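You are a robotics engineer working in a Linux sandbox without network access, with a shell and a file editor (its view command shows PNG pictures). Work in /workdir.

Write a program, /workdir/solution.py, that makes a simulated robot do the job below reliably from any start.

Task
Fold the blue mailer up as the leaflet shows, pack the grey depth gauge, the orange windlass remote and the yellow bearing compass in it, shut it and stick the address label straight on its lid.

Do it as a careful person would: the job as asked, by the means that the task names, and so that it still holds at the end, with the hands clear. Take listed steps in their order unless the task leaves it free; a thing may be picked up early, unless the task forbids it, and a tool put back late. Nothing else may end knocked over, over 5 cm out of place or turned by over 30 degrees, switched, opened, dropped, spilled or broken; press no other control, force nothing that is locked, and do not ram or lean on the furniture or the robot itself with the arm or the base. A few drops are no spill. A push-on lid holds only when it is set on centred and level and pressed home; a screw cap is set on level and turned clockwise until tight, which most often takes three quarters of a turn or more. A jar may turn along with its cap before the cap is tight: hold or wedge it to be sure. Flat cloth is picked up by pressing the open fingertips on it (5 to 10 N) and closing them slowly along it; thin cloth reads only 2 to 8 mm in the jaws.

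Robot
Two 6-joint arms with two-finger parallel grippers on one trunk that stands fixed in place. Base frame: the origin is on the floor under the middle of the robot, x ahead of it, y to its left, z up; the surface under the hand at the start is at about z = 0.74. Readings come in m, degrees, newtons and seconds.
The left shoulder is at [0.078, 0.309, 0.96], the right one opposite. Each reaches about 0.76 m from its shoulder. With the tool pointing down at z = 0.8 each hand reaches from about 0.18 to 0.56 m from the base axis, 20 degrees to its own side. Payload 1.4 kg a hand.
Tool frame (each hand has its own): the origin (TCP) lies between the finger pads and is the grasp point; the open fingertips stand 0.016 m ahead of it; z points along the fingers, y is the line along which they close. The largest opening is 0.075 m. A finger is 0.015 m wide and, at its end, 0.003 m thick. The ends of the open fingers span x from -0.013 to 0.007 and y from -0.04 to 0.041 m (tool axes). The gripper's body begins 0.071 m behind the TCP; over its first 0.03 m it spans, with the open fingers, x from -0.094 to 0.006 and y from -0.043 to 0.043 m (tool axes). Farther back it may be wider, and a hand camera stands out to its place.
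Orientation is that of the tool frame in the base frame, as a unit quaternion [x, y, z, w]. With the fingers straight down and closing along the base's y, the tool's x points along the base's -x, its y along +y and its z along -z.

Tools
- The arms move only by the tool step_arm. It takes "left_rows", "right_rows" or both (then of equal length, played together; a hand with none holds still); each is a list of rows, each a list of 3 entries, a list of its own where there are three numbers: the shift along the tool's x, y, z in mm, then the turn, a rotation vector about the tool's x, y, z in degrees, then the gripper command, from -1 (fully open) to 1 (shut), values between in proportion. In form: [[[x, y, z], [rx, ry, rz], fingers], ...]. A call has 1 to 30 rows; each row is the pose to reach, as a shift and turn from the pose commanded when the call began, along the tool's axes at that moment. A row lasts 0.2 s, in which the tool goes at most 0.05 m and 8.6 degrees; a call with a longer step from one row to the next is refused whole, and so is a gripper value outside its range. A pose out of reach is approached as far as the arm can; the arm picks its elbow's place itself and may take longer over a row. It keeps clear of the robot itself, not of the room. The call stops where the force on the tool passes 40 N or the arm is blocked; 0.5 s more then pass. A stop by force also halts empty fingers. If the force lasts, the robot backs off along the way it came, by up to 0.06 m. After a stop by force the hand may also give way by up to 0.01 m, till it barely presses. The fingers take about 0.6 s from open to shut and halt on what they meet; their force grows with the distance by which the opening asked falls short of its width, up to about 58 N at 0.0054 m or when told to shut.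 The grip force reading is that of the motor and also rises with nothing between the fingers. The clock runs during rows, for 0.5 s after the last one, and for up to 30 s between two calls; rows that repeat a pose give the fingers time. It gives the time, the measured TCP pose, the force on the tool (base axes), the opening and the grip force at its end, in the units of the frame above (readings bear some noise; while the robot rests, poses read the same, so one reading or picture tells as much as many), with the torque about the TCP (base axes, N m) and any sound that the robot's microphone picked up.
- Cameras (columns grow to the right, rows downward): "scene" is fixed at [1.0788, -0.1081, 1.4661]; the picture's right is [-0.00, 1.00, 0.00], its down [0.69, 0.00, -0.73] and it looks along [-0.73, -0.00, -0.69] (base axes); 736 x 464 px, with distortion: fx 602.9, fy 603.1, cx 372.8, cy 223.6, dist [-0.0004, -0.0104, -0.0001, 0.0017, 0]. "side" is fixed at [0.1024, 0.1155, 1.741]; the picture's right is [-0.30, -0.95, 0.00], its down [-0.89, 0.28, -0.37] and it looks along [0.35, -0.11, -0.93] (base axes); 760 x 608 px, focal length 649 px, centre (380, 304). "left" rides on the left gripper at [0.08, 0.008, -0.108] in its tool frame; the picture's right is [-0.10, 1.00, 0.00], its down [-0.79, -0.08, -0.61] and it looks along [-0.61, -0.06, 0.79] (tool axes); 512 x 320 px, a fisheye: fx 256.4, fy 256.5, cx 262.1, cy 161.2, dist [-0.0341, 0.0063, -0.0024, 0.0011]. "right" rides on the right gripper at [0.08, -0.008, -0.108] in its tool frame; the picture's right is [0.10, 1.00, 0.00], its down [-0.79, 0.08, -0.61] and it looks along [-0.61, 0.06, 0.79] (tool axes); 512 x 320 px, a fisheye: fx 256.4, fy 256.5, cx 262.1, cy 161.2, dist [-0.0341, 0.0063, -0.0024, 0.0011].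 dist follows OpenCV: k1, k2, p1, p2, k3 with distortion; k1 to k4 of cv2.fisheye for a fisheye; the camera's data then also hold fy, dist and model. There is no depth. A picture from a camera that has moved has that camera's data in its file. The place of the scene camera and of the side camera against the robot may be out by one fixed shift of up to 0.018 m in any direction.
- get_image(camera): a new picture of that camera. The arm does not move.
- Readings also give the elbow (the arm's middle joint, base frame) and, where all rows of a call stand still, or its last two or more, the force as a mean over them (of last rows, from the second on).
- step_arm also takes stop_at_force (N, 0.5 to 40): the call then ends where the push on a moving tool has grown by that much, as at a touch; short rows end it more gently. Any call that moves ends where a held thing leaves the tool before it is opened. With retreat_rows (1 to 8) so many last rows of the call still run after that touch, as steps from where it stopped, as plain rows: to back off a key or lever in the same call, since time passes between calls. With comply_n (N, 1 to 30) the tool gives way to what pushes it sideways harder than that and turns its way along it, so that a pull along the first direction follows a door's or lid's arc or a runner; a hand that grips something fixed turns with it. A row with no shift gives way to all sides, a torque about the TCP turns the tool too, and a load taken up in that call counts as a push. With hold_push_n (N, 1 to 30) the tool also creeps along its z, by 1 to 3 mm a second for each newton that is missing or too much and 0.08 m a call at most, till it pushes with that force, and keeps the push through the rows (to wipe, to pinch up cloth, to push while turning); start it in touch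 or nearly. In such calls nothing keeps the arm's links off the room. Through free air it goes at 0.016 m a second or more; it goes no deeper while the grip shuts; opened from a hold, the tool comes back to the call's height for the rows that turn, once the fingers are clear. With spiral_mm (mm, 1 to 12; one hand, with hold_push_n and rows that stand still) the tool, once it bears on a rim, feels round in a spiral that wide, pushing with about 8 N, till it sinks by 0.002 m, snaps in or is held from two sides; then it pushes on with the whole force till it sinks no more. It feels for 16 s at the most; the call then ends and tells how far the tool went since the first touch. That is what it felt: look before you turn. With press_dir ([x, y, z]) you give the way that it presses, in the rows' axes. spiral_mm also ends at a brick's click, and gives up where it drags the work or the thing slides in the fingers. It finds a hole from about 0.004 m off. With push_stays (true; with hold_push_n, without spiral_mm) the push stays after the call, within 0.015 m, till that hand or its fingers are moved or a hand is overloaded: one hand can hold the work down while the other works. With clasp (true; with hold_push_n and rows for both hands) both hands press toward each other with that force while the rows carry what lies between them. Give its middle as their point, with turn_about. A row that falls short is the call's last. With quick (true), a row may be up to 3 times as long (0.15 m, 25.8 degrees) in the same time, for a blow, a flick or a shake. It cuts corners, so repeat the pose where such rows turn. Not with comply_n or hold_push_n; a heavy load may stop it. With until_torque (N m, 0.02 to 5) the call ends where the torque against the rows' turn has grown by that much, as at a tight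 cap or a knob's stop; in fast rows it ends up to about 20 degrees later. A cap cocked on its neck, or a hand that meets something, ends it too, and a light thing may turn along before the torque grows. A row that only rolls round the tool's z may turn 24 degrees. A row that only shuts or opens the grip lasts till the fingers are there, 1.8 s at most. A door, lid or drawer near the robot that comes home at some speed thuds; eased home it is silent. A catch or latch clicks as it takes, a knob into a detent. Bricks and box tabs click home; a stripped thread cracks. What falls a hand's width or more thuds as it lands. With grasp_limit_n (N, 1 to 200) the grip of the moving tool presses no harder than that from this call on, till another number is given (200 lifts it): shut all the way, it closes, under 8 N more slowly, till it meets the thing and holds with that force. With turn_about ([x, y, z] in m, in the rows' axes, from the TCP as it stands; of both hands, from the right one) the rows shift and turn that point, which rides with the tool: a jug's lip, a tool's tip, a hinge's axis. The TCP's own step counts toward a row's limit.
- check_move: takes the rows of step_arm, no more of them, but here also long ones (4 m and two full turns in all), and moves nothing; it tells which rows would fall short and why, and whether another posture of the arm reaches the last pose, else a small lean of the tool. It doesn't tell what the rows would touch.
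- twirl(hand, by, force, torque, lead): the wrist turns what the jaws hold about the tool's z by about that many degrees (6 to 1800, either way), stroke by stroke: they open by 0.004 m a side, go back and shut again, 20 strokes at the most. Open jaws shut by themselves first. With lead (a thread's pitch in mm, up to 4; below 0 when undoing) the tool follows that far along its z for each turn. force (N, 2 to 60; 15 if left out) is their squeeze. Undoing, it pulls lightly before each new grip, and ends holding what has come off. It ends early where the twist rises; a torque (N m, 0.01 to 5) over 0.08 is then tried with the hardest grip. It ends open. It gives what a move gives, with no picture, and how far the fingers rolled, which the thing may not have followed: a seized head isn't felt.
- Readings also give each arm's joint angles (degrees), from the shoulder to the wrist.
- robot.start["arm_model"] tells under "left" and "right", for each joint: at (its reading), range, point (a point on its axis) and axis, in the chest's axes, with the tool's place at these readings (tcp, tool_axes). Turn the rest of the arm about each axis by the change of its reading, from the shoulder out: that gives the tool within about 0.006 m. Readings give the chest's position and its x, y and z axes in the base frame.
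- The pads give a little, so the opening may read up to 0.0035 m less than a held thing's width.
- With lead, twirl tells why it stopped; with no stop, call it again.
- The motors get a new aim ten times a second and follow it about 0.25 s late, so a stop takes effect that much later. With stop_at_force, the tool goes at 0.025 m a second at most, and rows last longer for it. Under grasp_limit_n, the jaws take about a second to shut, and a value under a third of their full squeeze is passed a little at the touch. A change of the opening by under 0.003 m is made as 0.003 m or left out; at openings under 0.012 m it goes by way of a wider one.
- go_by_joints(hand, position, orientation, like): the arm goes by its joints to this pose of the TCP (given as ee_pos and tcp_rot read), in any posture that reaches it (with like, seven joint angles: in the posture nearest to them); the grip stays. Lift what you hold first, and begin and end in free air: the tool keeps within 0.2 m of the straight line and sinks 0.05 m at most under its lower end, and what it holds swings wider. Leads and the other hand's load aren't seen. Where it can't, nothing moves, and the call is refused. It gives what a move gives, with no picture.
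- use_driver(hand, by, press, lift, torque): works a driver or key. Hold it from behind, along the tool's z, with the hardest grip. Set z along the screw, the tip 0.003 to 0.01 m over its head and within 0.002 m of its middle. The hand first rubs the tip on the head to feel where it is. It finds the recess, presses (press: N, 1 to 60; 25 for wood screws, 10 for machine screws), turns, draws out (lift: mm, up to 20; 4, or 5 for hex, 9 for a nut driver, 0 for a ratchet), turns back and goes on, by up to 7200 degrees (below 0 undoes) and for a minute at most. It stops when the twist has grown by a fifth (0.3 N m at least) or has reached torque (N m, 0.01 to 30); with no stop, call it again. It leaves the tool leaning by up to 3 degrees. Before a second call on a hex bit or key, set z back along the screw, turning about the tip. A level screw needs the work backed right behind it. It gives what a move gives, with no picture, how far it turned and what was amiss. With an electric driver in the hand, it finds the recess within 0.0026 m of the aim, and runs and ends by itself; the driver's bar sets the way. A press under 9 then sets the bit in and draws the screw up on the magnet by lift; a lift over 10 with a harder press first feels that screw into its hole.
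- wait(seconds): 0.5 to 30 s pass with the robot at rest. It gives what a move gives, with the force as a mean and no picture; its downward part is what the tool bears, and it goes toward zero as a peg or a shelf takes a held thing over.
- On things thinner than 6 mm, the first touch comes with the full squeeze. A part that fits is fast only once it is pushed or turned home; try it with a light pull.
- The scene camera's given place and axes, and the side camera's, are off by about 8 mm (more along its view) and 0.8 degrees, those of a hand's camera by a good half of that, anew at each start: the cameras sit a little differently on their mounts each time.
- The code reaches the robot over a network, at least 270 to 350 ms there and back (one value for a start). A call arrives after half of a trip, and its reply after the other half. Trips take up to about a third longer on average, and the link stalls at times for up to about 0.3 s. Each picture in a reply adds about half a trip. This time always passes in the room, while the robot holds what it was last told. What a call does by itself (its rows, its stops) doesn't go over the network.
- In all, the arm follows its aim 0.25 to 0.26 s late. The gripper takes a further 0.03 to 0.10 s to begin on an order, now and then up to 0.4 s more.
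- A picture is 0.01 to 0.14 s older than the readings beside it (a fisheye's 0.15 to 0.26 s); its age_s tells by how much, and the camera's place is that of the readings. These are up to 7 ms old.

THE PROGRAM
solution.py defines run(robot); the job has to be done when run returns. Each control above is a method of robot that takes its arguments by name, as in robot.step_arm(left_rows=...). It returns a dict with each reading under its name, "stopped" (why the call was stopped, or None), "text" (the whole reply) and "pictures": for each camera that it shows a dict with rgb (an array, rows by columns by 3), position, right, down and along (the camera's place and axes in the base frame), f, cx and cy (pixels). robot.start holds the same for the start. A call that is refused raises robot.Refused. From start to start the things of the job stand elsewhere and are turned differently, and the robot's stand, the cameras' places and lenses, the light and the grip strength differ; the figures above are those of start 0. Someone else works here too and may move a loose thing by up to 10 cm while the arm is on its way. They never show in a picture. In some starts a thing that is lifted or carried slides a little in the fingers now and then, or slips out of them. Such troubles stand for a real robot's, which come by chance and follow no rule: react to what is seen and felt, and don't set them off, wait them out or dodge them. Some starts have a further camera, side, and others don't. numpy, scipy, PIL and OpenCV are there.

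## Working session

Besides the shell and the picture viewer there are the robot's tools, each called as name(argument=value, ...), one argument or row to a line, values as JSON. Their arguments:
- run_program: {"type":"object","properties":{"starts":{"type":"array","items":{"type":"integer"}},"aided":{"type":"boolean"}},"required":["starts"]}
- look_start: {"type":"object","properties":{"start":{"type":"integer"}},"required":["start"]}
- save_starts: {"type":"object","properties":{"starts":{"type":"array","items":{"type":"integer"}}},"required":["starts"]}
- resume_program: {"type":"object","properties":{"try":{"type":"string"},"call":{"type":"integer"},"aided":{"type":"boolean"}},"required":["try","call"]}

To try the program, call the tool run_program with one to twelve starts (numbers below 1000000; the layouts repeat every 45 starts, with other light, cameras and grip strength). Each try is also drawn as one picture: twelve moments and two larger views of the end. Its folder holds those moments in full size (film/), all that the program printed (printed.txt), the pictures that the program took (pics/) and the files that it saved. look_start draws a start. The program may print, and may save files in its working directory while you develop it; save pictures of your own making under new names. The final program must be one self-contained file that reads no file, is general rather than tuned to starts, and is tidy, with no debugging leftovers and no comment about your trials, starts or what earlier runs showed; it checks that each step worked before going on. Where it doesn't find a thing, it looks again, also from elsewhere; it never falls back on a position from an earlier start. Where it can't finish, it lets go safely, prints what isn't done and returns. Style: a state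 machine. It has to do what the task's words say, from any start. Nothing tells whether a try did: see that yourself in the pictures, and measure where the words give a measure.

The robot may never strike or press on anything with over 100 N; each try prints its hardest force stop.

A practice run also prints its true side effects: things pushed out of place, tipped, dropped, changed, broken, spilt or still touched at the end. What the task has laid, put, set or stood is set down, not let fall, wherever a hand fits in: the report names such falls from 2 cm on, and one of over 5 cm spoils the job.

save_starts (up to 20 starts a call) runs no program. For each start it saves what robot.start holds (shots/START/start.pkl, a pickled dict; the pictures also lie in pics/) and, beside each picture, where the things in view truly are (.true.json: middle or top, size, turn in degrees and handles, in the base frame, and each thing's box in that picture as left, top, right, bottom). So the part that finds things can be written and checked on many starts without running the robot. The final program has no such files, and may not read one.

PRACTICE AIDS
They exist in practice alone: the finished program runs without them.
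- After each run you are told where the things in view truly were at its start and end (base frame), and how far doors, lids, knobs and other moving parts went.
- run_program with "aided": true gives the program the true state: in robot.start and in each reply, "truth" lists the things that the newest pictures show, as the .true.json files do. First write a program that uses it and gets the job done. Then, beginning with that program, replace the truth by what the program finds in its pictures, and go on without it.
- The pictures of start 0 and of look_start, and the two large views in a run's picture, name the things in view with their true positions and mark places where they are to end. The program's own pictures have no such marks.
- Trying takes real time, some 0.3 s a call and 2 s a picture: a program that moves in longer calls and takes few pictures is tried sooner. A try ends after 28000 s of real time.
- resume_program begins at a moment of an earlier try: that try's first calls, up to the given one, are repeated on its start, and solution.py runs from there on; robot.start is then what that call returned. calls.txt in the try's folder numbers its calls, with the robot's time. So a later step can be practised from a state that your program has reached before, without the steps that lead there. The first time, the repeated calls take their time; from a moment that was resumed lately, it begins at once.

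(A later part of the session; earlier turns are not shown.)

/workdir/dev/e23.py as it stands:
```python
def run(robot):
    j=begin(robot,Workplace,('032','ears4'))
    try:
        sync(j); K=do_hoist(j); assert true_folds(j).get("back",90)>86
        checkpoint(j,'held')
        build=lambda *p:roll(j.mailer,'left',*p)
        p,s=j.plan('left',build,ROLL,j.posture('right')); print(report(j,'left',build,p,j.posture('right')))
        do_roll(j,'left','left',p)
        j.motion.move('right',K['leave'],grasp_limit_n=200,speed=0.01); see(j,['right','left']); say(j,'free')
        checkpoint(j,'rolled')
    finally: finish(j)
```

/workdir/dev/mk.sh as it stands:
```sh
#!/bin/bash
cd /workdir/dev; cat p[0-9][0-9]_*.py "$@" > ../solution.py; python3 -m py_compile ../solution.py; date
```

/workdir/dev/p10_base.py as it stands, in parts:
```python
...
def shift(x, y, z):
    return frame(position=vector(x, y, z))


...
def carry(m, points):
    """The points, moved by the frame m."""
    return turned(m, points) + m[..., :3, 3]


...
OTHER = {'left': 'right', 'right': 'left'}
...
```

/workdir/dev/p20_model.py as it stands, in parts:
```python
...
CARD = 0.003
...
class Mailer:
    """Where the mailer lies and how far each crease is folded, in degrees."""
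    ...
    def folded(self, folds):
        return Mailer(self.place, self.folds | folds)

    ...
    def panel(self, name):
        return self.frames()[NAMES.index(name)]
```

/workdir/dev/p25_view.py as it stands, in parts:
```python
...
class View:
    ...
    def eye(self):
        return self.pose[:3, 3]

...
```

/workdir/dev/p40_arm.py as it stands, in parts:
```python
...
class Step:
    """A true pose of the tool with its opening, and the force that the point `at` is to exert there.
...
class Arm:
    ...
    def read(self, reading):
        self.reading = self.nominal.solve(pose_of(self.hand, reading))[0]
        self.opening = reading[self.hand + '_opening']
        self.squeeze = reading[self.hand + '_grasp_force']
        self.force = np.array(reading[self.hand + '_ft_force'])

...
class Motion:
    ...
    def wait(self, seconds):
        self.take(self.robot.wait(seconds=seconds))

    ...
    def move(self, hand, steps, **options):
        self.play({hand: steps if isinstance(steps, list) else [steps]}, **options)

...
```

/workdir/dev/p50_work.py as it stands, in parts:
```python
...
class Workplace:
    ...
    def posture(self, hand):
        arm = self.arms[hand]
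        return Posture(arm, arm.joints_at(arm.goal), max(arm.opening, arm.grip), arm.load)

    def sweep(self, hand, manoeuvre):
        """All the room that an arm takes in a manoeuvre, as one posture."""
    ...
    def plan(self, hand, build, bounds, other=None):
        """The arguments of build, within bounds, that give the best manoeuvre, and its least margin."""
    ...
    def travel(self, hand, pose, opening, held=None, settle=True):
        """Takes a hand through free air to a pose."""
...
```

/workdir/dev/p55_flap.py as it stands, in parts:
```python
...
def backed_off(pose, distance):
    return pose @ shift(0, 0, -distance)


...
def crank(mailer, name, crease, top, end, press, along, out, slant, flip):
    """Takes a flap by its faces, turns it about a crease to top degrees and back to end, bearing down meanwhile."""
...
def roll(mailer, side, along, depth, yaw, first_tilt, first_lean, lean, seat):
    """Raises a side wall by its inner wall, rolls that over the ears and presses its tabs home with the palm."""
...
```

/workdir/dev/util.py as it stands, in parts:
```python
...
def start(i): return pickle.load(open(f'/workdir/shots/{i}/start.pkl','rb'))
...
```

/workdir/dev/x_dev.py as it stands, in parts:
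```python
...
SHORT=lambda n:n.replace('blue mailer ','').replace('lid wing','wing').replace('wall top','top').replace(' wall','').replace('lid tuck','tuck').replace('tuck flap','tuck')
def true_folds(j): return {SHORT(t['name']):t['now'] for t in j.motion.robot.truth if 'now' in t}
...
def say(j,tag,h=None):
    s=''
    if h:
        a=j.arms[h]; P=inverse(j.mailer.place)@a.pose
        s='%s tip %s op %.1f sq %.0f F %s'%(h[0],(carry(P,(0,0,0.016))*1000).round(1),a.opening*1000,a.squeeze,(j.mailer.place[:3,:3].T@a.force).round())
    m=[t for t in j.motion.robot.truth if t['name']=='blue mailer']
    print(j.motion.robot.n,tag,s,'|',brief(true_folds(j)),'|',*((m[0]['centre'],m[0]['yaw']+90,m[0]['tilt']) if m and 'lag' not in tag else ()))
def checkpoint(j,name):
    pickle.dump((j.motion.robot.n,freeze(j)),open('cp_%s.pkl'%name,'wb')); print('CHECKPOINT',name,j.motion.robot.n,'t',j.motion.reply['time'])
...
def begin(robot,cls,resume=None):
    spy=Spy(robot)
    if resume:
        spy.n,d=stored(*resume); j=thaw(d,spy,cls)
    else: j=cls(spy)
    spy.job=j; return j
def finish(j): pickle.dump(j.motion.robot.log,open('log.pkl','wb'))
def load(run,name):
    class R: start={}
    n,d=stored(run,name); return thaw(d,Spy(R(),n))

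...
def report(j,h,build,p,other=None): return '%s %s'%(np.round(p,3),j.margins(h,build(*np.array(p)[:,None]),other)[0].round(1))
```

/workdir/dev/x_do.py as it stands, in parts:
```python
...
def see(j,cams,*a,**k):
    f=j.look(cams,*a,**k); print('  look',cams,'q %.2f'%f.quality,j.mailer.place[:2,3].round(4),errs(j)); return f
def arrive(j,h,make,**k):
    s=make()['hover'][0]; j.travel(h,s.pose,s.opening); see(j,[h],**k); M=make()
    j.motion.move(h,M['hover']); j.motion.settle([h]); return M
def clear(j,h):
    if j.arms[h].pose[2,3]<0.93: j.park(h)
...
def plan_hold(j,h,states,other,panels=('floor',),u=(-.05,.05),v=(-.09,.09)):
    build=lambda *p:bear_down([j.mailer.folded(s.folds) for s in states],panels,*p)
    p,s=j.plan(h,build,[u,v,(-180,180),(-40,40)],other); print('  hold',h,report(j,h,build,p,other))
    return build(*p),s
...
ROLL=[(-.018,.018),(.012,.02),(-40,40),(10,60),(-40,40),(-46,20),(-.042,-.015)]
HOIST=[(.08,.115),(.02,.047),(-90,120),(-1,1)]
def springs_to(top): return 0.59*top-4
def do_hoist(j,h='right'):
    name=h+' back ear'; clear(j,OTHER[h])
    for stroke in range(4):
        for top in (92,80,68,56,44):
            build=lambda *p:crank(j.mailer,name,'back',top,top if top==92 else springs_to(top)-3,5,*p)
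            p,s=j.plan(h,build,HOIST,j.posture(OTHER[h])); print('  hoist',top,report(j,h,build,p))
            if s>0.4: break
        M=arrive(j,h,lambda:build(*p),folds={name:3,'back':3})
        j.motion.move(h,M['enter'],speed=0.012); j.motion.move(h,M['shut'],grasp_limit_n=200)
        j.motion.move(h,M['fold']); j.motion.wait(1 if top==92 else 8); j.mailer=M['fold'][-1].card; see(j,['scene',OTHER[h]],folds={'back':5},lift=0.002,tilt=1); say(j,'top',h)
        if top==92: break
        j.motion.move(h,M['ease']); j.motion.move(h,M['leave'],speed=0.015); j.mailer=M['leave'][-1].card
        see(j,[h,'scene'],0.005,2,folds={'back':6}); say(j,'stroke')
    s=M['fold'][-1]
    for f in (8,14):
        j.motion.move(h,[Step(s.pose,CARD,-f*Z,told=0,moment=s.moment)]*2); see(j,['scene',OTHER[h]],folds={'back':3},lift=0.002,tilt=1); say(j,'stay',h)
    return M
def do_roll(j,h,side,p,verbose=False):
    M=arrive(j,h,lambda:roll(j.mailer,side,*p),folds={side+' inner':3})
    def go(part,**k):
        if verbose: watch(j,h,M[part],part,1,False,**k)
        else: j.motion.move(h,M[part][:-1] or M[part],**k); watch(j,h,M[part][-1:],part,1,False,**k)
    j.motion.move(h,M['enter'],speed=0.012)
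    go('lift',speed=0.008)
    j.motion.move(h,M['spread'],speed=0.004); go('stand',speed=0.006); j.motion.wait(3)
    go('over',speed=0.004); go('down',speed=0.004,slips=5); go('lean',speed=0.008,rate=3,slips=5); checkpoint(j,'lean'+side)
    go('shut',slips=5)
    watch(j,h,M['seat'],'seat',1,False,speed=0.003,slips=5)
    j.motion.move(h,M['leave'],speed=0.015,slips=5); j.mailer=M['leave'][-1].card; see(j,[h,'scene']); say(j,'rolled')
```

```bash
cd /workdir/dev && python3 - <<'E'
s=open('x_do.py').read()
a=s.index('def do_hoist'); b=s.index('def do_roll')
s=s[:a]+'''def do_hoist(j,h='right'):
    name=h+' back ear'; o=OTHER[h]
    S=[j.mailer.folded({'back':a}) for a in (0,30,60,92)]
    sw=[]
    for rest,top in ((0,56),(26,74),(45,92)):
        m=j.mailer.folded({'back':rest}); build=lambda *p:crank(m,name,'back',top,top if top==92 else springs_to(top)-3,5,*p)
        p,s=j.plan(h,build,HOIST); sw.append(j.sweep(h,build(*p)))
    sw[0].balls=np.vstack([x.balls for x in sw]); sw[0].told=np.vstack([x.told for x in sw])
    H,s=plan_hold(j,o,S,sw[0]); clear(j,h)
    j.travel(o,H['hover'][0].pose,0.04,settle=False); j.motion.move(o,H['land'],speed=0.008)
    for stroke in range(4):
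        for top in (92,80,68,56,44):
            build=lambda *p:crank(j.mailer,name,'back',top,top if top==92 else springs_to(top)-3,5,*p)
            p,s=j.plan(h,build,HOIST,j.posture(o)); print('  hoist',top,report(j,h,build,p,j.posture(o)))
            if s>0.3: break
        M=arrive(j,h,lambda:build(*p),folds={name:3,'back':3})
        j.motion.move(h,M['enter'],speed=0.012); j.motion.move(h,M['shut'],grasp_limit_n=200)
        j.motion.move(h,M['fold']); j.motion.wait(1 if top==92 else 8); j.mailer=M['fold'][-1].card; see(j,['scene',o],folds={'back':5}); say(j,'top',h)
        if top==92: break
        j.motion.move(h,M['ease']); j.motion.move(h,M['leave'],speed=0.015); j.mailer=M['leave'][-1].card
        see(j,[h,'scene'],0.004,1.5,folds={'back':6}); say(j,'stroke')
    s=M['fold'][-1]
    for f in (8,14):
        j.motion.move(h,[Step(s.pose,CARD,-f*Z,told=0,moment=s.moment)]*2); see(j,['scene',o],folds={'back':3}); say(j,'stay',h)
    j.motion.move(o,H['leave']); see(j,['scene',o],folds={'back':3}); say(j,'alone',h)
    return M
'''+s[b:]
open('x_do.py','w').write(s)
E
./mk.sh x_dev.py x_do.py e23.py
```

```text
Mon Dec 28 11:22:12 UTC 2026
```

resume_program(
  try="032_start14",
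  call=226,
  aided=true,
)

```text
start 14: the program crashed; ended at 682 s after 51 calls; force stops 0; side effects: ml box is still touched; ml box right back ear is still touched; picture: runs/040_start14/film.png
truly, at the start (base frame, m): blue mailer middle [0.394, -0.033, 0.741], turned -76.0 degrees; grey depth gauge middle [0.628, 0.269, 0.758], turned -97.0 degrees; blue mailer inside top [0.397, -0.032, 0.743], turned -76.0 degrees; orange windlass remote middle [0.538, 0.275, 0.758], turned -90.0 degrees; yellow bearing compass middle [0.454, 0.281, 0.758], turned -94.0 degrees; address label middle [0.533, -0.335, 0.815], turned -53.0 degrees; blue mailer front wall middle [0.302, -0.057, 0.741], turned to 0.0 degrees (shut 90.0, open 0.0); blue mailer right front ear middle [0.334, -0.18, 0.741], turned to -0.0 degrees (shut 90.0, open 0.0); blue mailer right outer wall middle [0.427, -0.166, 0.741], turned to 0.0 degrees (shut 90.0, open 0.0); blue mailer right wall top middle [0.436, -0.202, 0.741], turned to 0.0 degrees (shut 90.0, open 0.0); blue mailer right inner wall middle [0.445, -0.237, 0.741], turned to 0.0 degrees (shut 90.0, open 0.0); blue mailer left front ear middle [0.271, 0.067, 0.741], turned to -0.0 degrees (shut 90.0, open 0.0); blue mailer right back ear middle [0.516, -0.134, 0.741], turned to 0.0 degrees (shut 90.0, open 0.0); blue mailer back wall middle [0.486, -0.01, 0.741], turned to -0.0 degrees (shut 90.0, open 0.0); blue mailer left outer wall middle [0.36, 0.099, 0.741], turned to 0.0 degrees (shut 90.0, open 0.0); blue mailer left wall top middle [0.351, 0.135, 0.741], turned to 0.0 degrees (shut 90.0, open 0.0)
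truly, at the end (base frame, m): blue mailer middle [0.403, -0.032, 0.744], turned -73.0 degrees; grey depth gauge middle [0.628, 0.269, 0.758], turned -97.0 degrees; blue mailer inside top [0.407, -0.03, 0.745], turned -73.0 degrees; orange windlass remote middle [0.538, 0.275, 0.758], turned -90.0 degrees; yellow bearing compass middle [0.454, 0.281, 0.758], turned -94.0 degrees; address label middle [0.533, -0.335, 0.815], turned -53.0 degrees; blue mailer right back ear middle [0.465, -0.121, 0.777], turned to 81.9 degrees (shut 90.0, open 0.0); blue mailer right front ear middle [0.399, -0.139, 0.776], turned to 87.2 degrees (shut 90.0, open 0.0); blue mailer front wall middle [0.342, -0.051, 0.775], turned to 88.0 degrees (shut 90.0, open 0.0); blue mailer right outer wall middle [0.444, -0.162, 0.744], turned to 0.1 degrees (shut 90.0, open 0.0); blue mailer back wall middle [0.46, -0.014, 0.78], turned to 91.2 degrees (shut 90.0, open 0.0); blue mailer right lid wing middle [0.49, -0.127, 0.874], turned to 0.3 degrees (shut 90.0, open 0.0); blue mailer left front ear middle [0.339, 0.054, 0.776], turned to 87.2 degrees (shut 90.0, open 0.0); blue mailer left back ear middle [0.404, 0.075, 0.777], turned to 85.9 degrees (shut 90.0, open 0.0); blue mailer right wall top middle [0.455, -0.198, 0.744], turned to -0.7 degrees (shut 90.0, open 0.0); blue mailer left outer wall middle [0.363, 0.099, 0.744], turned to 0.3 degrees (shut 90.0, open 0.0)
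truly, parts that move: blue mailer front wall turns from 90 (shut) to 0 (open) degrees: 0 at the start, 0 to 88 on the way, 88 at the end; blue mailer right front ear turns from 90 (shut) to 0 (open) degrees: -0 at the start, -0 to 87.3 on the way, 87.2 at the end; blue mailer right outer wall turns from 90 (shut) to 0 (open) degrees: 0 at the start, 0 to 0.3 on the way, 0.1 at the end; blue mailer right wall top turns from 90 (shut) to 0 (open) degrees: 0 at the start, -0.7 to 0 on the way, -0.7 at the end; blue mailer right inner wall turns from 90 (shut) to 0 (open) degrees: 0 at the start, 0 to 13.4 on the way, 13.4 at the end; blue mailer left front ear turns from 90 (shut) to 0 (open) degrees: -0 at the start, -0 to 87.4 on the way, 87.2 at the end; blue mailer right back ear turns from 90 (shut) to 0 (open) degrees: 0 at the start, 0 to 86.6 on the way, 81.9 at the end; blue mailer back wall turns from 90 (shut) to 0 (open) degrees: -0 at the start, -0 to 92.2 on the way, 91.2 at the end
=13 | [0.401, -0.029, 0.741] 17.0 0
  hoist 92 [ 0.113  0.029 22.287  0.45 ] [-0.5 -3.  -3.  -3.  -3.  -3.   0.4  2. ]
  hoist 80 [ 0.108  0.03  16.658  0.339] [1.3 2.  2.  2.  0.9 1.1 1.1 1.5]
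  look ['right'] q 0.75 [ 0.388 -0.029] right back ear 82/84
  look ['scene', 'left'] q 0.70 [ 0.384 -0.03 ] 
260 top r tip [  45.4 -102.5   48.9] op 1.9 sq 58 F [3. 0. 4.] | RbackE=83 RfrontE=87 front=88 back=78 LfrontE=87 LbackE=86 | [0.401, -0.029, 0.741] 17.0 0
  look ['right', 'scene'] q 0.65 [ 0.388 -0.03 ] 
264 stroke  | RbackE=82 front=88 LfrontE=87 back=38 LbackE=86 RfrontE=87 | [0.4, -0.03, 0.741] 16.0 0
  hoist 92 [ 0.108  0.023 32.83   1.   ] [1.4 2.  2.  2.  1.5 0.9 1.3 1.6]
  look ['right'] q 0.80 [ 0.388 -0.03 ] right back ear 80/82
  look ['scene', 'left'] q 0.68 [ 0.383 -0.031] 
273 top r tip [  39.9 -103.5   42.9] op 1.9 sq 59 F [2. 0. 3.] | RbackE=80 RfrontE=87 front=88 back=92 LfrontE=87 LbackE=86 | [0.4, -0.03, 0.741] 16.0 0
  look ['scene', 'left'] q 0.72 [ 0.382 -0.031] 
276 stay r tip [  40.1 -103.1   42.2] op 1.9 sq 59 F [3. 1. 6.] | RbackE=80 RfrontE=87 front=88 back=92 LfrontE=87 LbackE=86 | [0.4, -0.03, 0.741] 16.0 0
  !! 277 stopped in row 3 (right hand): the arm was blocked; the commanded pose is now the measured one ["right joints allow a turn about the tool's z of: [120.0, -120.0]", 'stops so far: 1', 'stopped in row 3 (right hand): the arm was blocked; the commanded pose is now the measured one']
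Traceback (most recent call last):
  File "solution.py", line 1533, in run
    sync(j); K=do_hoist(j); assert true_folds(j).get("back",90)>86
               ~~~~~~~~^^^
  File "solution.py", line 1515, in do_hoist
    j.motion.move(h,[Step(s.pose,CARD,-f*Z,told=0,moment=s.moment)]*2); see(j,['scene',o],folds={'back':3}); say(j,'stay',h)
    ~~~~~~~~~~~~~^^^^^^^^^^^^^^^^^^^^^^^^^^^^^^^^^^^^^^^^^^^^^^^^^^^^^
  File "solution.py", line 702, in move
    self.play({hand: steps if isinstance(steps, list) else [steps]}, **options)
    ~~~~~~~~~^^^^^^^^^^^^^^^^^^^^^^^^^^^^^^^^^^^^^^^^^^^^^^^^^^^^^^^^^^^^^^^^^^
  File "solution.py", line 699, in play
    raise Setback(self.reply['stopped'] or 'the arm fell short of a pose')
<run_path>.Setback: stopped in row 3 (right hand): the arm was blocked; the commanded pose is now the measured one
```

```bash
cd /workdir && head -20 runs/040*/printed.txt | cut -c1-220
```

```text
  hold left [ -0.001   0.017 -74.523 -40.   ] [5.  2.  1.3 2.  2.  0.7 6.1]
  hoist 92 [0.111 0.031 8.414 0.854] [-3.8 -3.  -3.  -3.  -3.  -3.   0.6  1.6]
  hoist 80 [0.113 0.047 0.901 0.4  ] [-1.9 -3.  -3.  -3.  -3.  -3.  -1.   2.6]
  hoist 68 [ 0.114  0.037 -4.85   0.515] [-0.3 -3.  -3.  -3.  -3.  -3.  -0.3  1.8]
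  hoist 56 [ 0.088  0.04  -4.996  0.218] [1.3 2.  2.  2.  0.9 0.9 1.3 1.9]
  look ['right'] q 0.78 [ 0.385 -0.029] right back ear 84/87
  look ['scene', 'left'] q 0.54 [ 0.382 -0.03 ] back 51/53
243 top r tip [  46.1 -103.2   45.6] op 1.9 sq 59 F [ 1. -0.  5.] | RbackE=84 front=88 RfrontE=87 LfrontE=87 back=53 LbackE=86 Rinner=13 | [0.398, -0.03, 0.741] 16.0 0
  look ['right', 'scene'] q 0.68 [ 0.388 -0.029] 
247 stroke  | front=88 RbackE=84 LfrontE=87 RfrontE=87 back=24 LbackE=86 Rinner=13 | [0.401, -0.029, 0.741] 17.0 0
  hoist 92 [ 0.113  0.029 22.287  0.45 ] [-0.5 -3.  -3.  -3.  -3.  -3.   0.4  2. ]
  hoist 80 [ 0.108  0.03  16.658  0.339] [1.3 2.  2.  2.  0.9 1.1 1.1 1.5]
  look ['right'] q 0.75 [ 0.388 -0.029] right back ear 82/84
  look ['scene', 'left'] q 0.70 [ 0.384 -0.03 ] 
260 top r tip [  45.4 -102.5   48.9] op 1.9 sq 58 F [3. 0. 4.] | RbackE=83 RfrontE=87 front=88 back=78 LfrontE=87 LbackE=86 | [0.401, -0.029, 0.741] 17.0 0
  look ['right', 'scene'] q 0.65 [ 0.388 -0.03 ] 
264 stroke  | RbackE=82 front=88 LfrontE=87 back=38 LbackE=86 RfrontE=87 | [0.4, -0.03, 0.741] 16.0 0
  hoist 92 [ 0.108  0.023 32.83   1.   ] [1.4 2.  2.  2.  1.5 0.9 1.3 1.6]
  look ['right'] q 0.80 [ 0.388 -0.03 ] right back ear 80/82
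  look ['scene', 'left'] q 0.68 [ 0.383 -0.031] 
```

View /workdir/runs/040_start14/film.png

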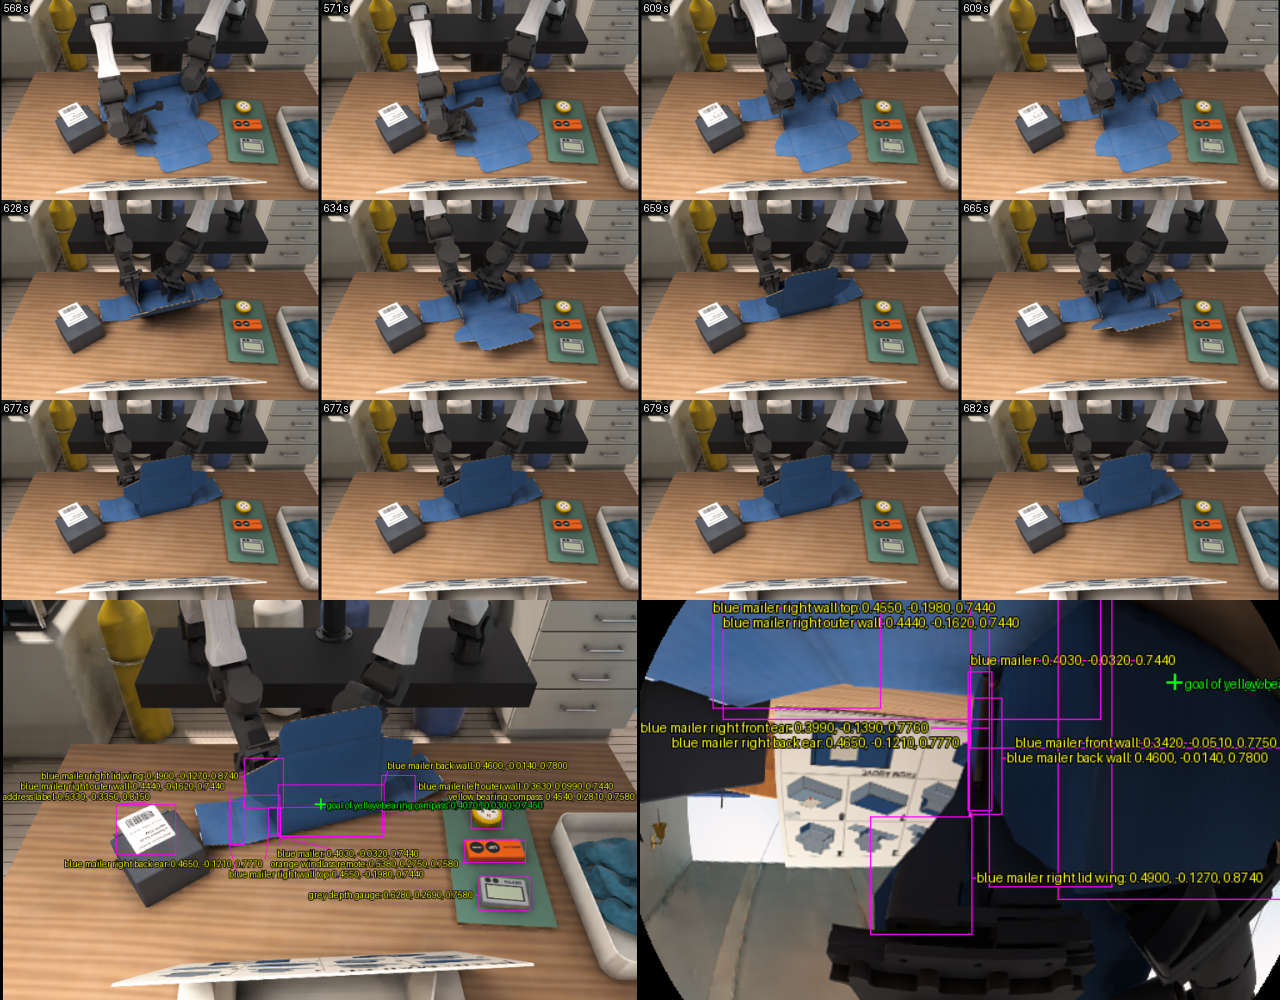

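```bash
cd /workdir/dev && cat > e24.py <<'E'
def run(robot):
    j=begin(robot,Workplace,('040',276))
    try:
        j.mailer=j.mailer.folded(true_folds(j)|{'back':92,'right back ear':80})
        a=j.arms['left']; P=a.meant
        j.motion.move('left',[Step(P,0.04),Step(shift(0,0,0.025)@P,0.04)]); see(j,['scene','left'],folds={'back':3}); say(j,'alone','right')
        checkpoint(j,'held')
        build=lambda *p:roll(j.mailer,'left',*p)
        p,s=j.plan('left',build,ROLL,j.posture('right')); print(report(j,'left',build,p,j.posture('right')))
        do_roll(j,'left','left',p)
        checkpoint(j,'rolled')
        P=j.arms['right'].meant
        j.motion.move('right',[Step(P,0.002,told=0)]+[Step(P,0.022)]*2+[Step(backed_off(P,0.05),0.022)],grasp_limit_n=200,speed=0.01); see(j,['right','left']); say(j,'free')
        checkpoint(j,'free')
    finally: finish(j)
E
./mk.sh x_dev.py x_do.py e24.py
```

```text
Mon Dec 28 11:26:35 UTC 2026
```

resume_program(
  try="040_start14",
  call=276,
  aided=true,
)

```text
start 14: the program ran to its end; ended at 754 s after 45 calls; force stops 0; side effects: none; picture: runs/041_start14/film.png
truly, at the start (base frame, m): blue mailer middle [0.394, -0.033, 0.741], turned -76.0 degrees; grey depth gauge middle [0.628, 0.269, 0.758], turned -97.0 degrees; blue mailer inside top [0.397, -0.032, 0.743], turned -76.0 degrees; orange windlass remote middle [0.538, 0.275, 0.758], turned -90.0 degrees; yellow bearing compass middle [0.454, 0.281, 0.758], turned -94.0 degrees; address label middle [0.533, -0.335, 0.815], turned -53.0 degrees; blue mailer front wall middle [0.302, -0.057, 0.741], turned to 0.0 degrees (shut 90.0, open 0.0); blue mailer right front ear middle [0.334, -0.18, 0.741], turned to -0.0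 degrees (shut 90.0, open 0.0); blue mailer right outer wall middle [0.427, -0.166, 0.741], turned to 0.0 degrees (shut 90.0, open 0.0); blue mailer right wall top middle [0.436, -0.202, 0.741], turned to 0.0 degrees (shut 90.0, open 0.0); blue mailer right inner wall middle [0.445, -0.237, 0.741], turned to 0.0 degrees (shut 90.0, open 0.0); blue mailer left front ear middle [0.271, 0.067, 0.741], turned to -0.0 degrees (shut 90.0, open 0.0); blue mailer right back ear middle [0.516, -0.134, 0.741], turned to 0.0 degrees (shut 90.0, open 0.0); blue mailer back wall middle [0.486, -0.01, 0.741], turned to -0.0 degrees (shut 90.0, open 0.0); blue mailer left outer wall middle [0.36, 0.099, 0.741], turned to 0.0 degrees (shut 90.0, open 0.0); blue mailer left wall top middle [0.351, 0.135, 0.741], turned to 0.0 degrees (shut 90.0, open 0.0)
truly, at the end (base frame, m): blue mailer middle [0.413, -0.024, 0.742], turned -74.0 degrees; grey depth gauge middle [0.628, 0.269, 0.758], turned -97.0 degrees; blue mailer inside top [0.417, -0.022, 0.743], turned -74.0 degrees; orange windlass remote middle [0.538, 0.275, 0.758], turned -90.0 degrees; yellow bearing compass middle [0.454, 0.281, 0.758], turned -94.0 degrees; address label middle [0.533, -0.335, 0.815], turned -53.0 degrees; blue mailer left inner wall middle [0.381, 0.088, 0.813], turned to 75.9 degrees (shut 90.0, open 0.0); blue mailer left wall top middle [0.373, 0.117, 0.797], turned to 30.9 degrees (shut 90.0, open 0.0); blue mailer left front ear middle [0.352, 0.064, 0.775], turned to 87.3 degrees (shut 90.0, open 0.0); blue mailer left outer wall middle [0.379, 0.096, 0.768], turned to 50.9 degrees (shut 90.0, open 0.0); blue mailer left back ear middle [0.447, 0.091, 0.784], turned to 88.3 degrees (shut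 90.0, open 0.0); blue mailer right front ear middle [0.407, -0.131, 0.775], turned to 87.1 degrees (shut 90.0, open 0.0); blue mailer right back ear middle [0.504, -0.108, 0.783], turned to 76.9 degrees (shut 90.0, open 0.0); blue mailer right outer wall middle [0.451, -0.155, 0.742], turned to 0.1 degrees (shut 90.0, open 0.0); blue mailer front wall middle [0.353, -0.041, 0.775], turned to 87.9 degrees (shut 90.0, open 0.0); blue mailer right wall top middle [0.461, -0.191, 0.742], turned to -0.7 degrees (shut 90.0, open 0.0)
truly, parts that move: blue mailer front wall turns from 90 (shut) to 0 (open) degrees: 0 at the start, 0 to 88 on the way, 87.9 at the end; blue mailer right front ear turns from 90 (shut) to 0 (open) degrees: -0 at the start, -0 to 87.3 on the way, 87.1 at the end; blue mailer right outer wall turns from 90 (shut) to 0 (open) degrees: 0 at the start, 0 to 1 on the way, 0.1 at the end; blue mailer right wall top turns from 90 (shut) to 0 (open) degrees: 0 at the start, -0.7 to 0 on the way, -0.7 at the end; blue mailer right inner wall turns from 90 (shut) to 0 (open) degrees: 0 at the start, 0 to 13.5 on the way, 13.5 at the end; blue mailer left front ear turns from 90 (shut) to 0 (open) degrees: -0 at the start, -0 to 90.1 on the way, 87.3 at the end; blue mailer right back ear turns from 90 (shut) to 0 (open) degrees: 0 at the start, 0 to 86.6 on the way, 76.9 at the end; blue mailer back wall turns from 90 (shut) to 0 (open) degrees: -0 at the start, -0 to 92.2 on the way, 92.2 at the end
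65 [ 0.388 -0.036] 
291 lift [Louter=64 Ltop=8 Linner=30] lag 2.0 boost 0.80 l tip [-15.2 129.9 107.6] op 0.0 sq 42 F [-0.  1.  1.] | RbackE=82 Linner=37 RfrontE=87 Ltop=10 Louter=62 LfrontE=87 |
295 stand [Louter=90 Ltop=10 Linner=48] lag 6.0 boost 0.94 l tip [ -9.8 111.4  81.1] op 74.9 sq 0 F [-1.  3.  2.] | RbackE=82 Ltop=12 Linner=49 RfrontE=87 Louter=87 LfrontE=89 LbackE=90 Lwing=-4 |
299 over [Louter=90 Ltop=10 Linner=88] lag 5.1 boost 0.89 l tip [-10.1  89.7  61.6] op 46.0 sq 0 F [-0.  2.  3.] | Ltop=12 RbackE=82 Linner=86 Louter=89 LfrontE=89 RfrontE=87 LbackE=90 |
  !! 301 stopped in row 2 (left hand): the held thing left the tool; the commanded pose is now the measured one ["left joints allow a turn about the tool's z of: [180.0, -60.0]", 'stopped in row 2 (left hand): the held thing left the tool; the commanded pose is now the measured one']
303 down [Louter=90 Ltop=42 Linner=122] lag 5.6 boost 2.20 l tip [-9.  95.9 42.8] op 18.6 sq 7 F [-1.  1.  5.] | Ltop=19 Linner=137 RbackE=82 Louter=90 LfrontE=90 LbackE=90 RfrontE=87 |
306 lean [Louter=90 Ltop=90 Linner=90] lag 11.7 boost 1.00 l tip [28.7 97.6 33.6] op 18.2 sq 7 F [-4.  3.  6.] | Linner=130 Louter=90 RbackE=76 Ltop=36 LfrontE=90 LbackE=90 RfrontE=87 |
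CHECKPOINT leanleft 306 t 737.0
309 shut [] lag 11.4 boost 1.00 l tip [30.  99.6 31.1] op 11.8 sq 7 F [-3.  3.  7.] | Linner=123 Louter=90 RbackE=77 LfrontE=90 Ltop=54 LbackE=90 RfrontE=87 |
311 seat [] lag 8.5 boost 1.27 l tip [32.3 99.6 22.3] op 11.8 sq 8 F [-4.  4. 10.] | Louter=90 Linner=121 RbackE=77 LfrontE=90 Ltop=57 LbackE=90 RfrontE=87 |
313 seat [] lag 9.2 boost 1.08 l tip [30.7 99.6 18.2] op 11.8 sq 6 F [-3.  3. 20.] | Louter=90 Linner=120 RbackE=77 LfrontE=90 Ltop=59 LbackE=90 RfrontE=87 |
315 seat [] lag 10.5 boost 1.04 l tip [28.7 98.9 16.6] op 11.8 sq 6 F [-5.  3. 26.] | Louter=90 Linner=119 RbackE=77 LfrontE=90 Ltop=60 LbackE=90 RfrontE=87 |
  look ['left', 'scene'] q 0.53 [ 0.393 -0.028] right back ear 80/76 left inner 90/79 left top 90/33 left back ear 86/88 left wing 0/-2 left outer 90/54
318 rolled  | RbackE=76 Linner=79 Ltop=33 RfrontE=87 LbackE=88 LfrontE=87 Lwing=-2 Louter=54 | [0.409, -0.024, 0.743] 11.0 1
CHECKPOINT rolled 318 t 748.4
  look ['right', 'left'] q 0.02 [ 0.396 -0.032] left inner 90/76 left top 90/31 left outer 90/51 left back ear 86/88 right back ear 80/77
321 free  | Linner=76 Ltop=31 LfrontE=87 Louter=51 LbackE=88 RfrontE=87 RbackE=77 front=88 | [0.413, -0.024, 0.742] 16.0 0
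CHECKPOINT free 321 t 752.5
```

```bash
cd /workdir/dev && cat > t6.py <<'E'
from lib import *
import sys
for r in sys.argv[1:]:
  L=pickle.load(open(glob.glob('../runs/%s*/log.pkl'%r)[0],'rb'))
  for l in L:
    F={SHORT(t['name']):t['now'] for t in l['truth'] if 'now' in t}
    if all('left '+k in F for k in('outer','top','inner')) and F['left top']>15:
        m=Mailer(np.eye(4),F); P=m.panel('left inner')
        print(r,l['n'],l['cam'],[F['left '+k] for k in('outer','top','inner')],F.get('back'),F.get('front'),F.get('left back ear'),F.get('left front ear'),(carry(P,(0,0.246,0.0015))*1000).round(2))
for t in L[-6]['truth']: print(t)
E
python3 t6.py 041 032 | cut -c1-330; ls ../runs/041*/film
```

```text
041 303 scene [90.4, 18.8, 137.1] None None 90.1 90.1 [ 0.   72.9  11.83]
041 306 scene [90.4, 35.8, 130.0] None None 90.1 90.1 [ 0.   82.38  7.07]
041 309 scene [90.4, 54.0, 122.7] None None 90.1 90.0 [ 0.   93.82  3.65]
041 311 scene [90.4, 57.1, 121.4] None None 90.0 90.0 [ 0.   95.77  3.26]
041 313 scene [90.4, 59.3, 120.1] None None 90.0 90.0 [ 0.   96.72  3.03]
041 315 scene [90.4, 60.2, 119.4] None None 90.0 90.0 [ 0.   96.91  2.94]
041 317 left [54.6, 32.7, 79.2] None None 87.9 87.4 [ 0.   75.44 78.99]
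041 318 scene [54.3, 32.7, 79.2] None None 87.9 87.4 [ 0.   75.84 79.14]
041 320 right [50.9, 30.9, 75.9] None 87.9 88.3 87.3 [ 0.   82.78 86.37]
041 321 left [50.9, 30.9, 75.9] None 87.9 88.3 87.3 [ 0.   82.78 86.37]
032 300 scene [90.4, 15.3, 57.1] None None 90.1 90.0 [ 0.   35.17 95.42]
032 302 scene [90.4, 15.9, 71.0] None None 90.2 90.1 [ 0.   32.1  78.27]
032 304 scene [90.4, 15.2, 85.7] None None 90.0 90.0 [ 0.   33.44 61.55]
032 312 scene [90.4, 27.9, 130.6] None None 89.9 90.5 [ 0.   74.8  10.21]
032 314 scene [90.4, 46.8, 126.0] None None 89.9 90.0 [ 0.   89.68  4.7 ]
032 316 scene [90.5, 55.7, 122.9] None None 90.0 90.0 [ 0.   95.98  3.39]
032 318 scene [90.4, 58.8, 120.8] None None 90.0 90.0 [ 0.   96.99  3.08]
032 320 scene [90.4, 59.6, 120.0] None None 90.0 90.0 [ 0.   96.94  3.  ]
032 322 scene [90.4, 60.3, 119.3] None None 90.0 90.0 [ 0.   96.9   2.93]
032 324 scene [90.4, 60.4, 119.2] None None 90.0 89.9 [ 0.   96.9   2.92]
032 326 left [51.8, 33.4, 74.2] None None 86.3 87.4 [ 0.   80.81 85.17]
032 327 scene [51.8, 33.4, 74.2] None None 86.3 87.4 [ 0.   80.81 85.17]
{'name': 'blue mailer', 'centre': [0.39, -0.04, 0.741], 'size': [0.206, 0.123, 0.003], 'yaw': -74.0, 'tilt': 0, 'foot_top_z': [0.74, 0.743]}
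{'name': 'grey depth gauge', 'centre': [0.628, 0.269, 0.758], 'size': [0.075, 0.052, 0.018], 'yaw': -97.0, 'tilt': 0, 'foot_top_z': [0.749, 0.767]}
{'name': 'blue mailer inside', 'top': [0.394, -0.039, 0.743], 'size': [0.162, 0.096], 'yaw': -74.0}
{'name': 'orange windlass remote', 'centre': [0.538, 0.275, 0.758], 'size': [0.1, 0.042, 0.018], 'yaw': -90.0, 'tilt': 0, 'foot_top_z': [0.749, 0.767]}
{'name': 'yellow bearing compass', 'centre': [0.454, 0.281, 0.758], 'size': [0.056, 0.056, 0.019], 'yaw': -94.0, 'tilt': 0, 'foot_top_z': [0.749, 0.768]}
{'name': 'address label', 'centre': [0.533, -0.335, 0.815], 'size': [0.07, 0.09, 0.0], 'yaw': -53.0, 'tilt': 0, 'foot_top_z': [0.814, 0.816]}
{'name': 'blue mailer left inner wall', 'centre': [0.363, 0.053, 0.779], 'handles': [[0.363, 0.053, 0.754]], 'moves': 'turns', 'axis': [0.96, 0.27, 0.0], 'pivot': [0.363, 0.053, 0.812], 'now': 120.8, 'shut_open': [90.0, 0.0]}
{'name': 'blue mailer left wall top', 'centre': [0.362, 0.056, 0.81], 'moves': 'turns', 'axis': [0.96, 0.27, 0.0], 'pivot': [0.362, 0.059, 0.809], 'now': 58.8, 'shut_open': [90.0, 0.0]}
{'name': 'blue mailer left outer wall', 'centre': [0.361, 0.059, 0.775], 'moves': 'turns', 'axis': [0.96, 0.27, 0.0], 'pivot': [0.361, 0.059, 0.741], 'now': 90.4, 'shut_open': [90.0, 0.0]}
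{'name': 'blue mailer left front ear', 'centre': [0.328, 0.046, 0.775], 'handles': [[0.349, 0.052, 0.773]], 'moves': 'turns', 'axis': [0.06, 0.02, -1.0], 'pivot': [0.301, 0.038, 0.776], 'now': 90.0, 'shut_open': [90.0, 0.0]}
{'name': 'blue mailer right back ear', 'centre': [0.454, -0.127, 0.777], 'handles': [[0.433, -0.134, 0.775]], 'moves': 'turns', 'axis': [-0.12, -0.03, -0.99], 'pivot': [0.48, -0.118, 0.776], 'now': 86.8, 'shut_open': [90.0, 0.0]}
{'name': 'blue mailer right front ear', 'centre': [0.383, -0.15, 0.775], 'handles': [[0.405, -0.146, 0.773]], 'moves': 'turns', 'axis': [-0.06, -0.02, 1.0], 'pivot': [0.356, -0.154, 0.776], 'now': 82.6, 'shut_open': [90.0, 0.0]}
{'name': 'blue mailer left back ear', 'centre': [0.399, 0.066, 0.777], 'handles': [[0.377, 0.06, 0.775]], 'moves': 'turns', 'axis': [0.12, 0.03, 0.99], 'pivot': [0.425, 0.074, 0.776], 'now': 90.0, 'shut_open': [90.0, 0.0]}
{'name': 'blue mailer right outer wall', 'centre': [0.427, -0.172, 0.742], 'moves': 'turns', 'axis': [-0.96, -0.27, 0.0], 'pivot': [0.418, -0.139, 0.741], 'now': 0.1, 'shut_open': [90.0, 0.0]}
{'name': 'blue mailer right wall top', 'centre': [0.438, -0.207, 0.742], 'moves': 'turns', 'axis': [-0.96, -0.27, 0.0], 'pivot': [0.437, -0.204, 0.742], 'now': -0.9, 'shut_open': [90.0, 0.0]}
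{'name': 'blue mailer right lid wing', 'centre': [0.496, -0.131, 0.868], 'handles': [[0.505, -0.155, 0.88]], 'moves': 'turns', 'axis': [-0.12, -0.04, -0.99], 'pivot': [0.489, -0.107, 0.866], 'now': 0.2, 'shut_open': [90.0, 0.0]}
00_568s.png
01_600s.png
02_668s.png
03_682s.png
04_712s.png
05_727s.png
06_733s.png
07_740s.png
08_742s.png
09_744s.png
10_749s.png
11_754s.png
```

```bash
cd /workdir/dev && python3 t6.py 033 034 035 036 037 038 2>&1 | grep -v "^{" | cut -c1-130 | awk '{print}' | tail -50; python3 -c "
from lib import *
print(start(14)['pictures'].keys())"
```

```text
036 343 left [90.4, 61.3, 118.4] 82.6 86.4 90.0 90.0 [ 0.   96.97  2.82]
036 345 scene [90.4, 61.9, 117.8] 82.6 86.3 90.0 90.0 [ 0.   96.93  2.76]
036 346 left [90.4, 61.9, 117.7] 82.6 86.3 90.0 90.0 [ 0.   96.81  2.76]
036 348 scene [90.4, 62.7, 117.0] 82.6 86.3 90.0 90.0 [ 0.   96.89  2.68]
036 349 left [90.4, 62.8, 117.0] 82.6 86.3 90.0 90.0 [ 0.   97.    2.66]
036 351 scene [90.4, 63.4, 116.3] 82.6 86.2 90.0 90.0 [ 0.   96.85  2.6 ]
036 352 left [90.4, 63.5, 116.2] 82.6 86.2 90.0 90.0 [ 0.   96.85  2.59]
036 354 scene [90.4, 64.2, 115.6] 82.7 86.2 90.0 90.0 [ 0.   96.93  2.52]
036 355 left [90.4, 64.3, 115.5] 82.7 86.1 90.0 90.0 [ 0.   96.93  2.5 ]
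036 357 scene [90.4, 65.7, 114.2] 82.8 86.2 90.0 90.0 [ 0.   96.98  2.35]
036 358 left [90.4, 65.7, 114.1] 82.8 86.2 90.0 90.0 [ 0.   96.86  2.35]
036 360 scene [90.2, 65.4, 114.4] 82.8 85.9 90.0 89.8 [ 0.   96.87  2.41]
036 361 left [90.2, 65.2, 114.6] 82.8 85.9 90.0 89.8 [ 0.   96.88  2.43]
036 363 scene [89.5, 53.7, 109.6] 81.5 85.7 89.5 89.5 [ 0.   78.07  6.75]
036 364 left [89.5, 53.7, 109.6] 81.4 85.7 89.5 89.5 [ 0.   78.07  6.75]
036 366 scene [63.5, 31.1, 67.1] None 84.3 85.0 87.4 [ 0.   67.23 89.87]
036 367 left [63.5, 31.1, 67.1] None 84.3 85.0 87.4 [ 0.   67.23 89.87]
037 327 left [90.4, 59.1, 119.7] None None 90.0 90.0 [ 0.   96.01  3.06]
037 328 scene [90.4, 59.2, 119.7] None None 90.0 90.0 [ 0.   96.13  3.04]
037 330 left [90.4, 59.7, 119.5] None None 90.0 90.0 [ 0.   96.46  2.99]
037 331 scene [90.4, 59.7, 119.5] None None 90.0 90.0 [ 0.   96.46  2.99]
037 333 left [90.4, 60.2, 119.2] None None 90.0 90.0 [ 0.   96.67  2.94]
037 334 scene [90.4, 60.3, 119.2] None None 90.0 90.0 [ 0.   96.78  2.93]
037 336 left [90.4, 60.7, 118.9] None None 90.0 90.0 [ 0.   96.88  2.88]
037 337 scene [90.4, 60.7, 118.9] None None 90.0 90.0 [ 0.   96.88  2.88]
037 339 left [90.4, 61.0, 118.7] None None 90.0 90.0 [ 0.   96.98  2.85]
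037 340 scene [90.4, 61.0, 118.6] None None 90.0 90.0 [ 0.   96.86  2.85]
037 342 left [90.4, 61.6, 118.1] None None 90.0 90.0 [ 0.   96.95  2.79]
037 343 scene [90.4, 61.6, 118.1] None None 90.0 90.0 [ 0.   96.95  2.79]
037 345 left [90.4, 62.1, 117.6] None None 90.0 90.0 [ 0.   96.92  2.74]
037 346 scene [90.4, 62.1, 117.5] None None 90.0 90.0 [ 0.   96.8   2.74]
037 348 left [90.4, 62.9, 116.8] None None 90.0 90.0 [ 0.   96.88  2.65]
037 349 scene [90.4, 63.0, 116.7] None None 90.0 90.0 [ 0.   96.87  2.64]
037 351 left [90.4, 63.9, 115.9] None None 90.0 90.0 [ 0.   96.95  2.55]
037 352 scene [90.4, 63.9, 115.9] None None 90.0 90.0 [ 0.   96.95  2.55]
037 354 left [90.4, 64.1, 115.7] None None 90.0 90.0 [ 0.   96.94  2.53]
037 355 scene [90.4, 64.1, 115.7] None None 90.0 90.0 [ 0.   96.94  2.53]
037 357 left [90.4, 64.6, 115.2] None None 90.0 90.0 [ 0.   96.91  2.47]
037 358 scene [90.4, 64.6, 115.2] None None 90.0 90.0 [ 0.   96.91  2.47]
037 360 left [90.4, 64.7, 115.1] None None 90.0 90.0 [ 0.   96.9   2.46]
037 361 scene [90.4, 64.7, 115.1] None None 90.0 90.0 [ 0.   96.9   2.46]
037 363 left [90.4, 62.7, 117.0] None None 90.0 90.0 [ 0.   96.89  2.68]
037 364 scene [90.4, 59.4, 120.2] None None 90.0 90.0 [ 0.   96.96  3.02]
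037 366 left [89.6, 52.9, 112.2] 82.2 None 89.5 89.5 [ 0.   80.19  6.18]
037 367 scene [89.6, 52.9, 112.2] 82.2 None 89.5 89.5 [ 0.   80.19  6.18]
037 369 left [51.8, 36.9, 73.9] None None 85.8 87.4 [ 0.   79.14 81.55]
037 370 scene [51.8, 36.9, 73.9] None None 85.8 87.4 [ 0.   79.14 81.55]
038 285 scene [90.4, 21.5, 129.4] 34.2 None 90.0 92.7 [ 0.   67.21 14.37]
038 287 scene [90.4, 25.2, 129.1] 33.9 None 90.0 92.1 [ 0.   70.45 12.34]
038 289 scene [90.4, 27.7, 128.6] 33.8 None 90.0 91.9 [ 0.   72.38 11.22]
dict_keys(['scene', 'right', 'left', 'side'])
```

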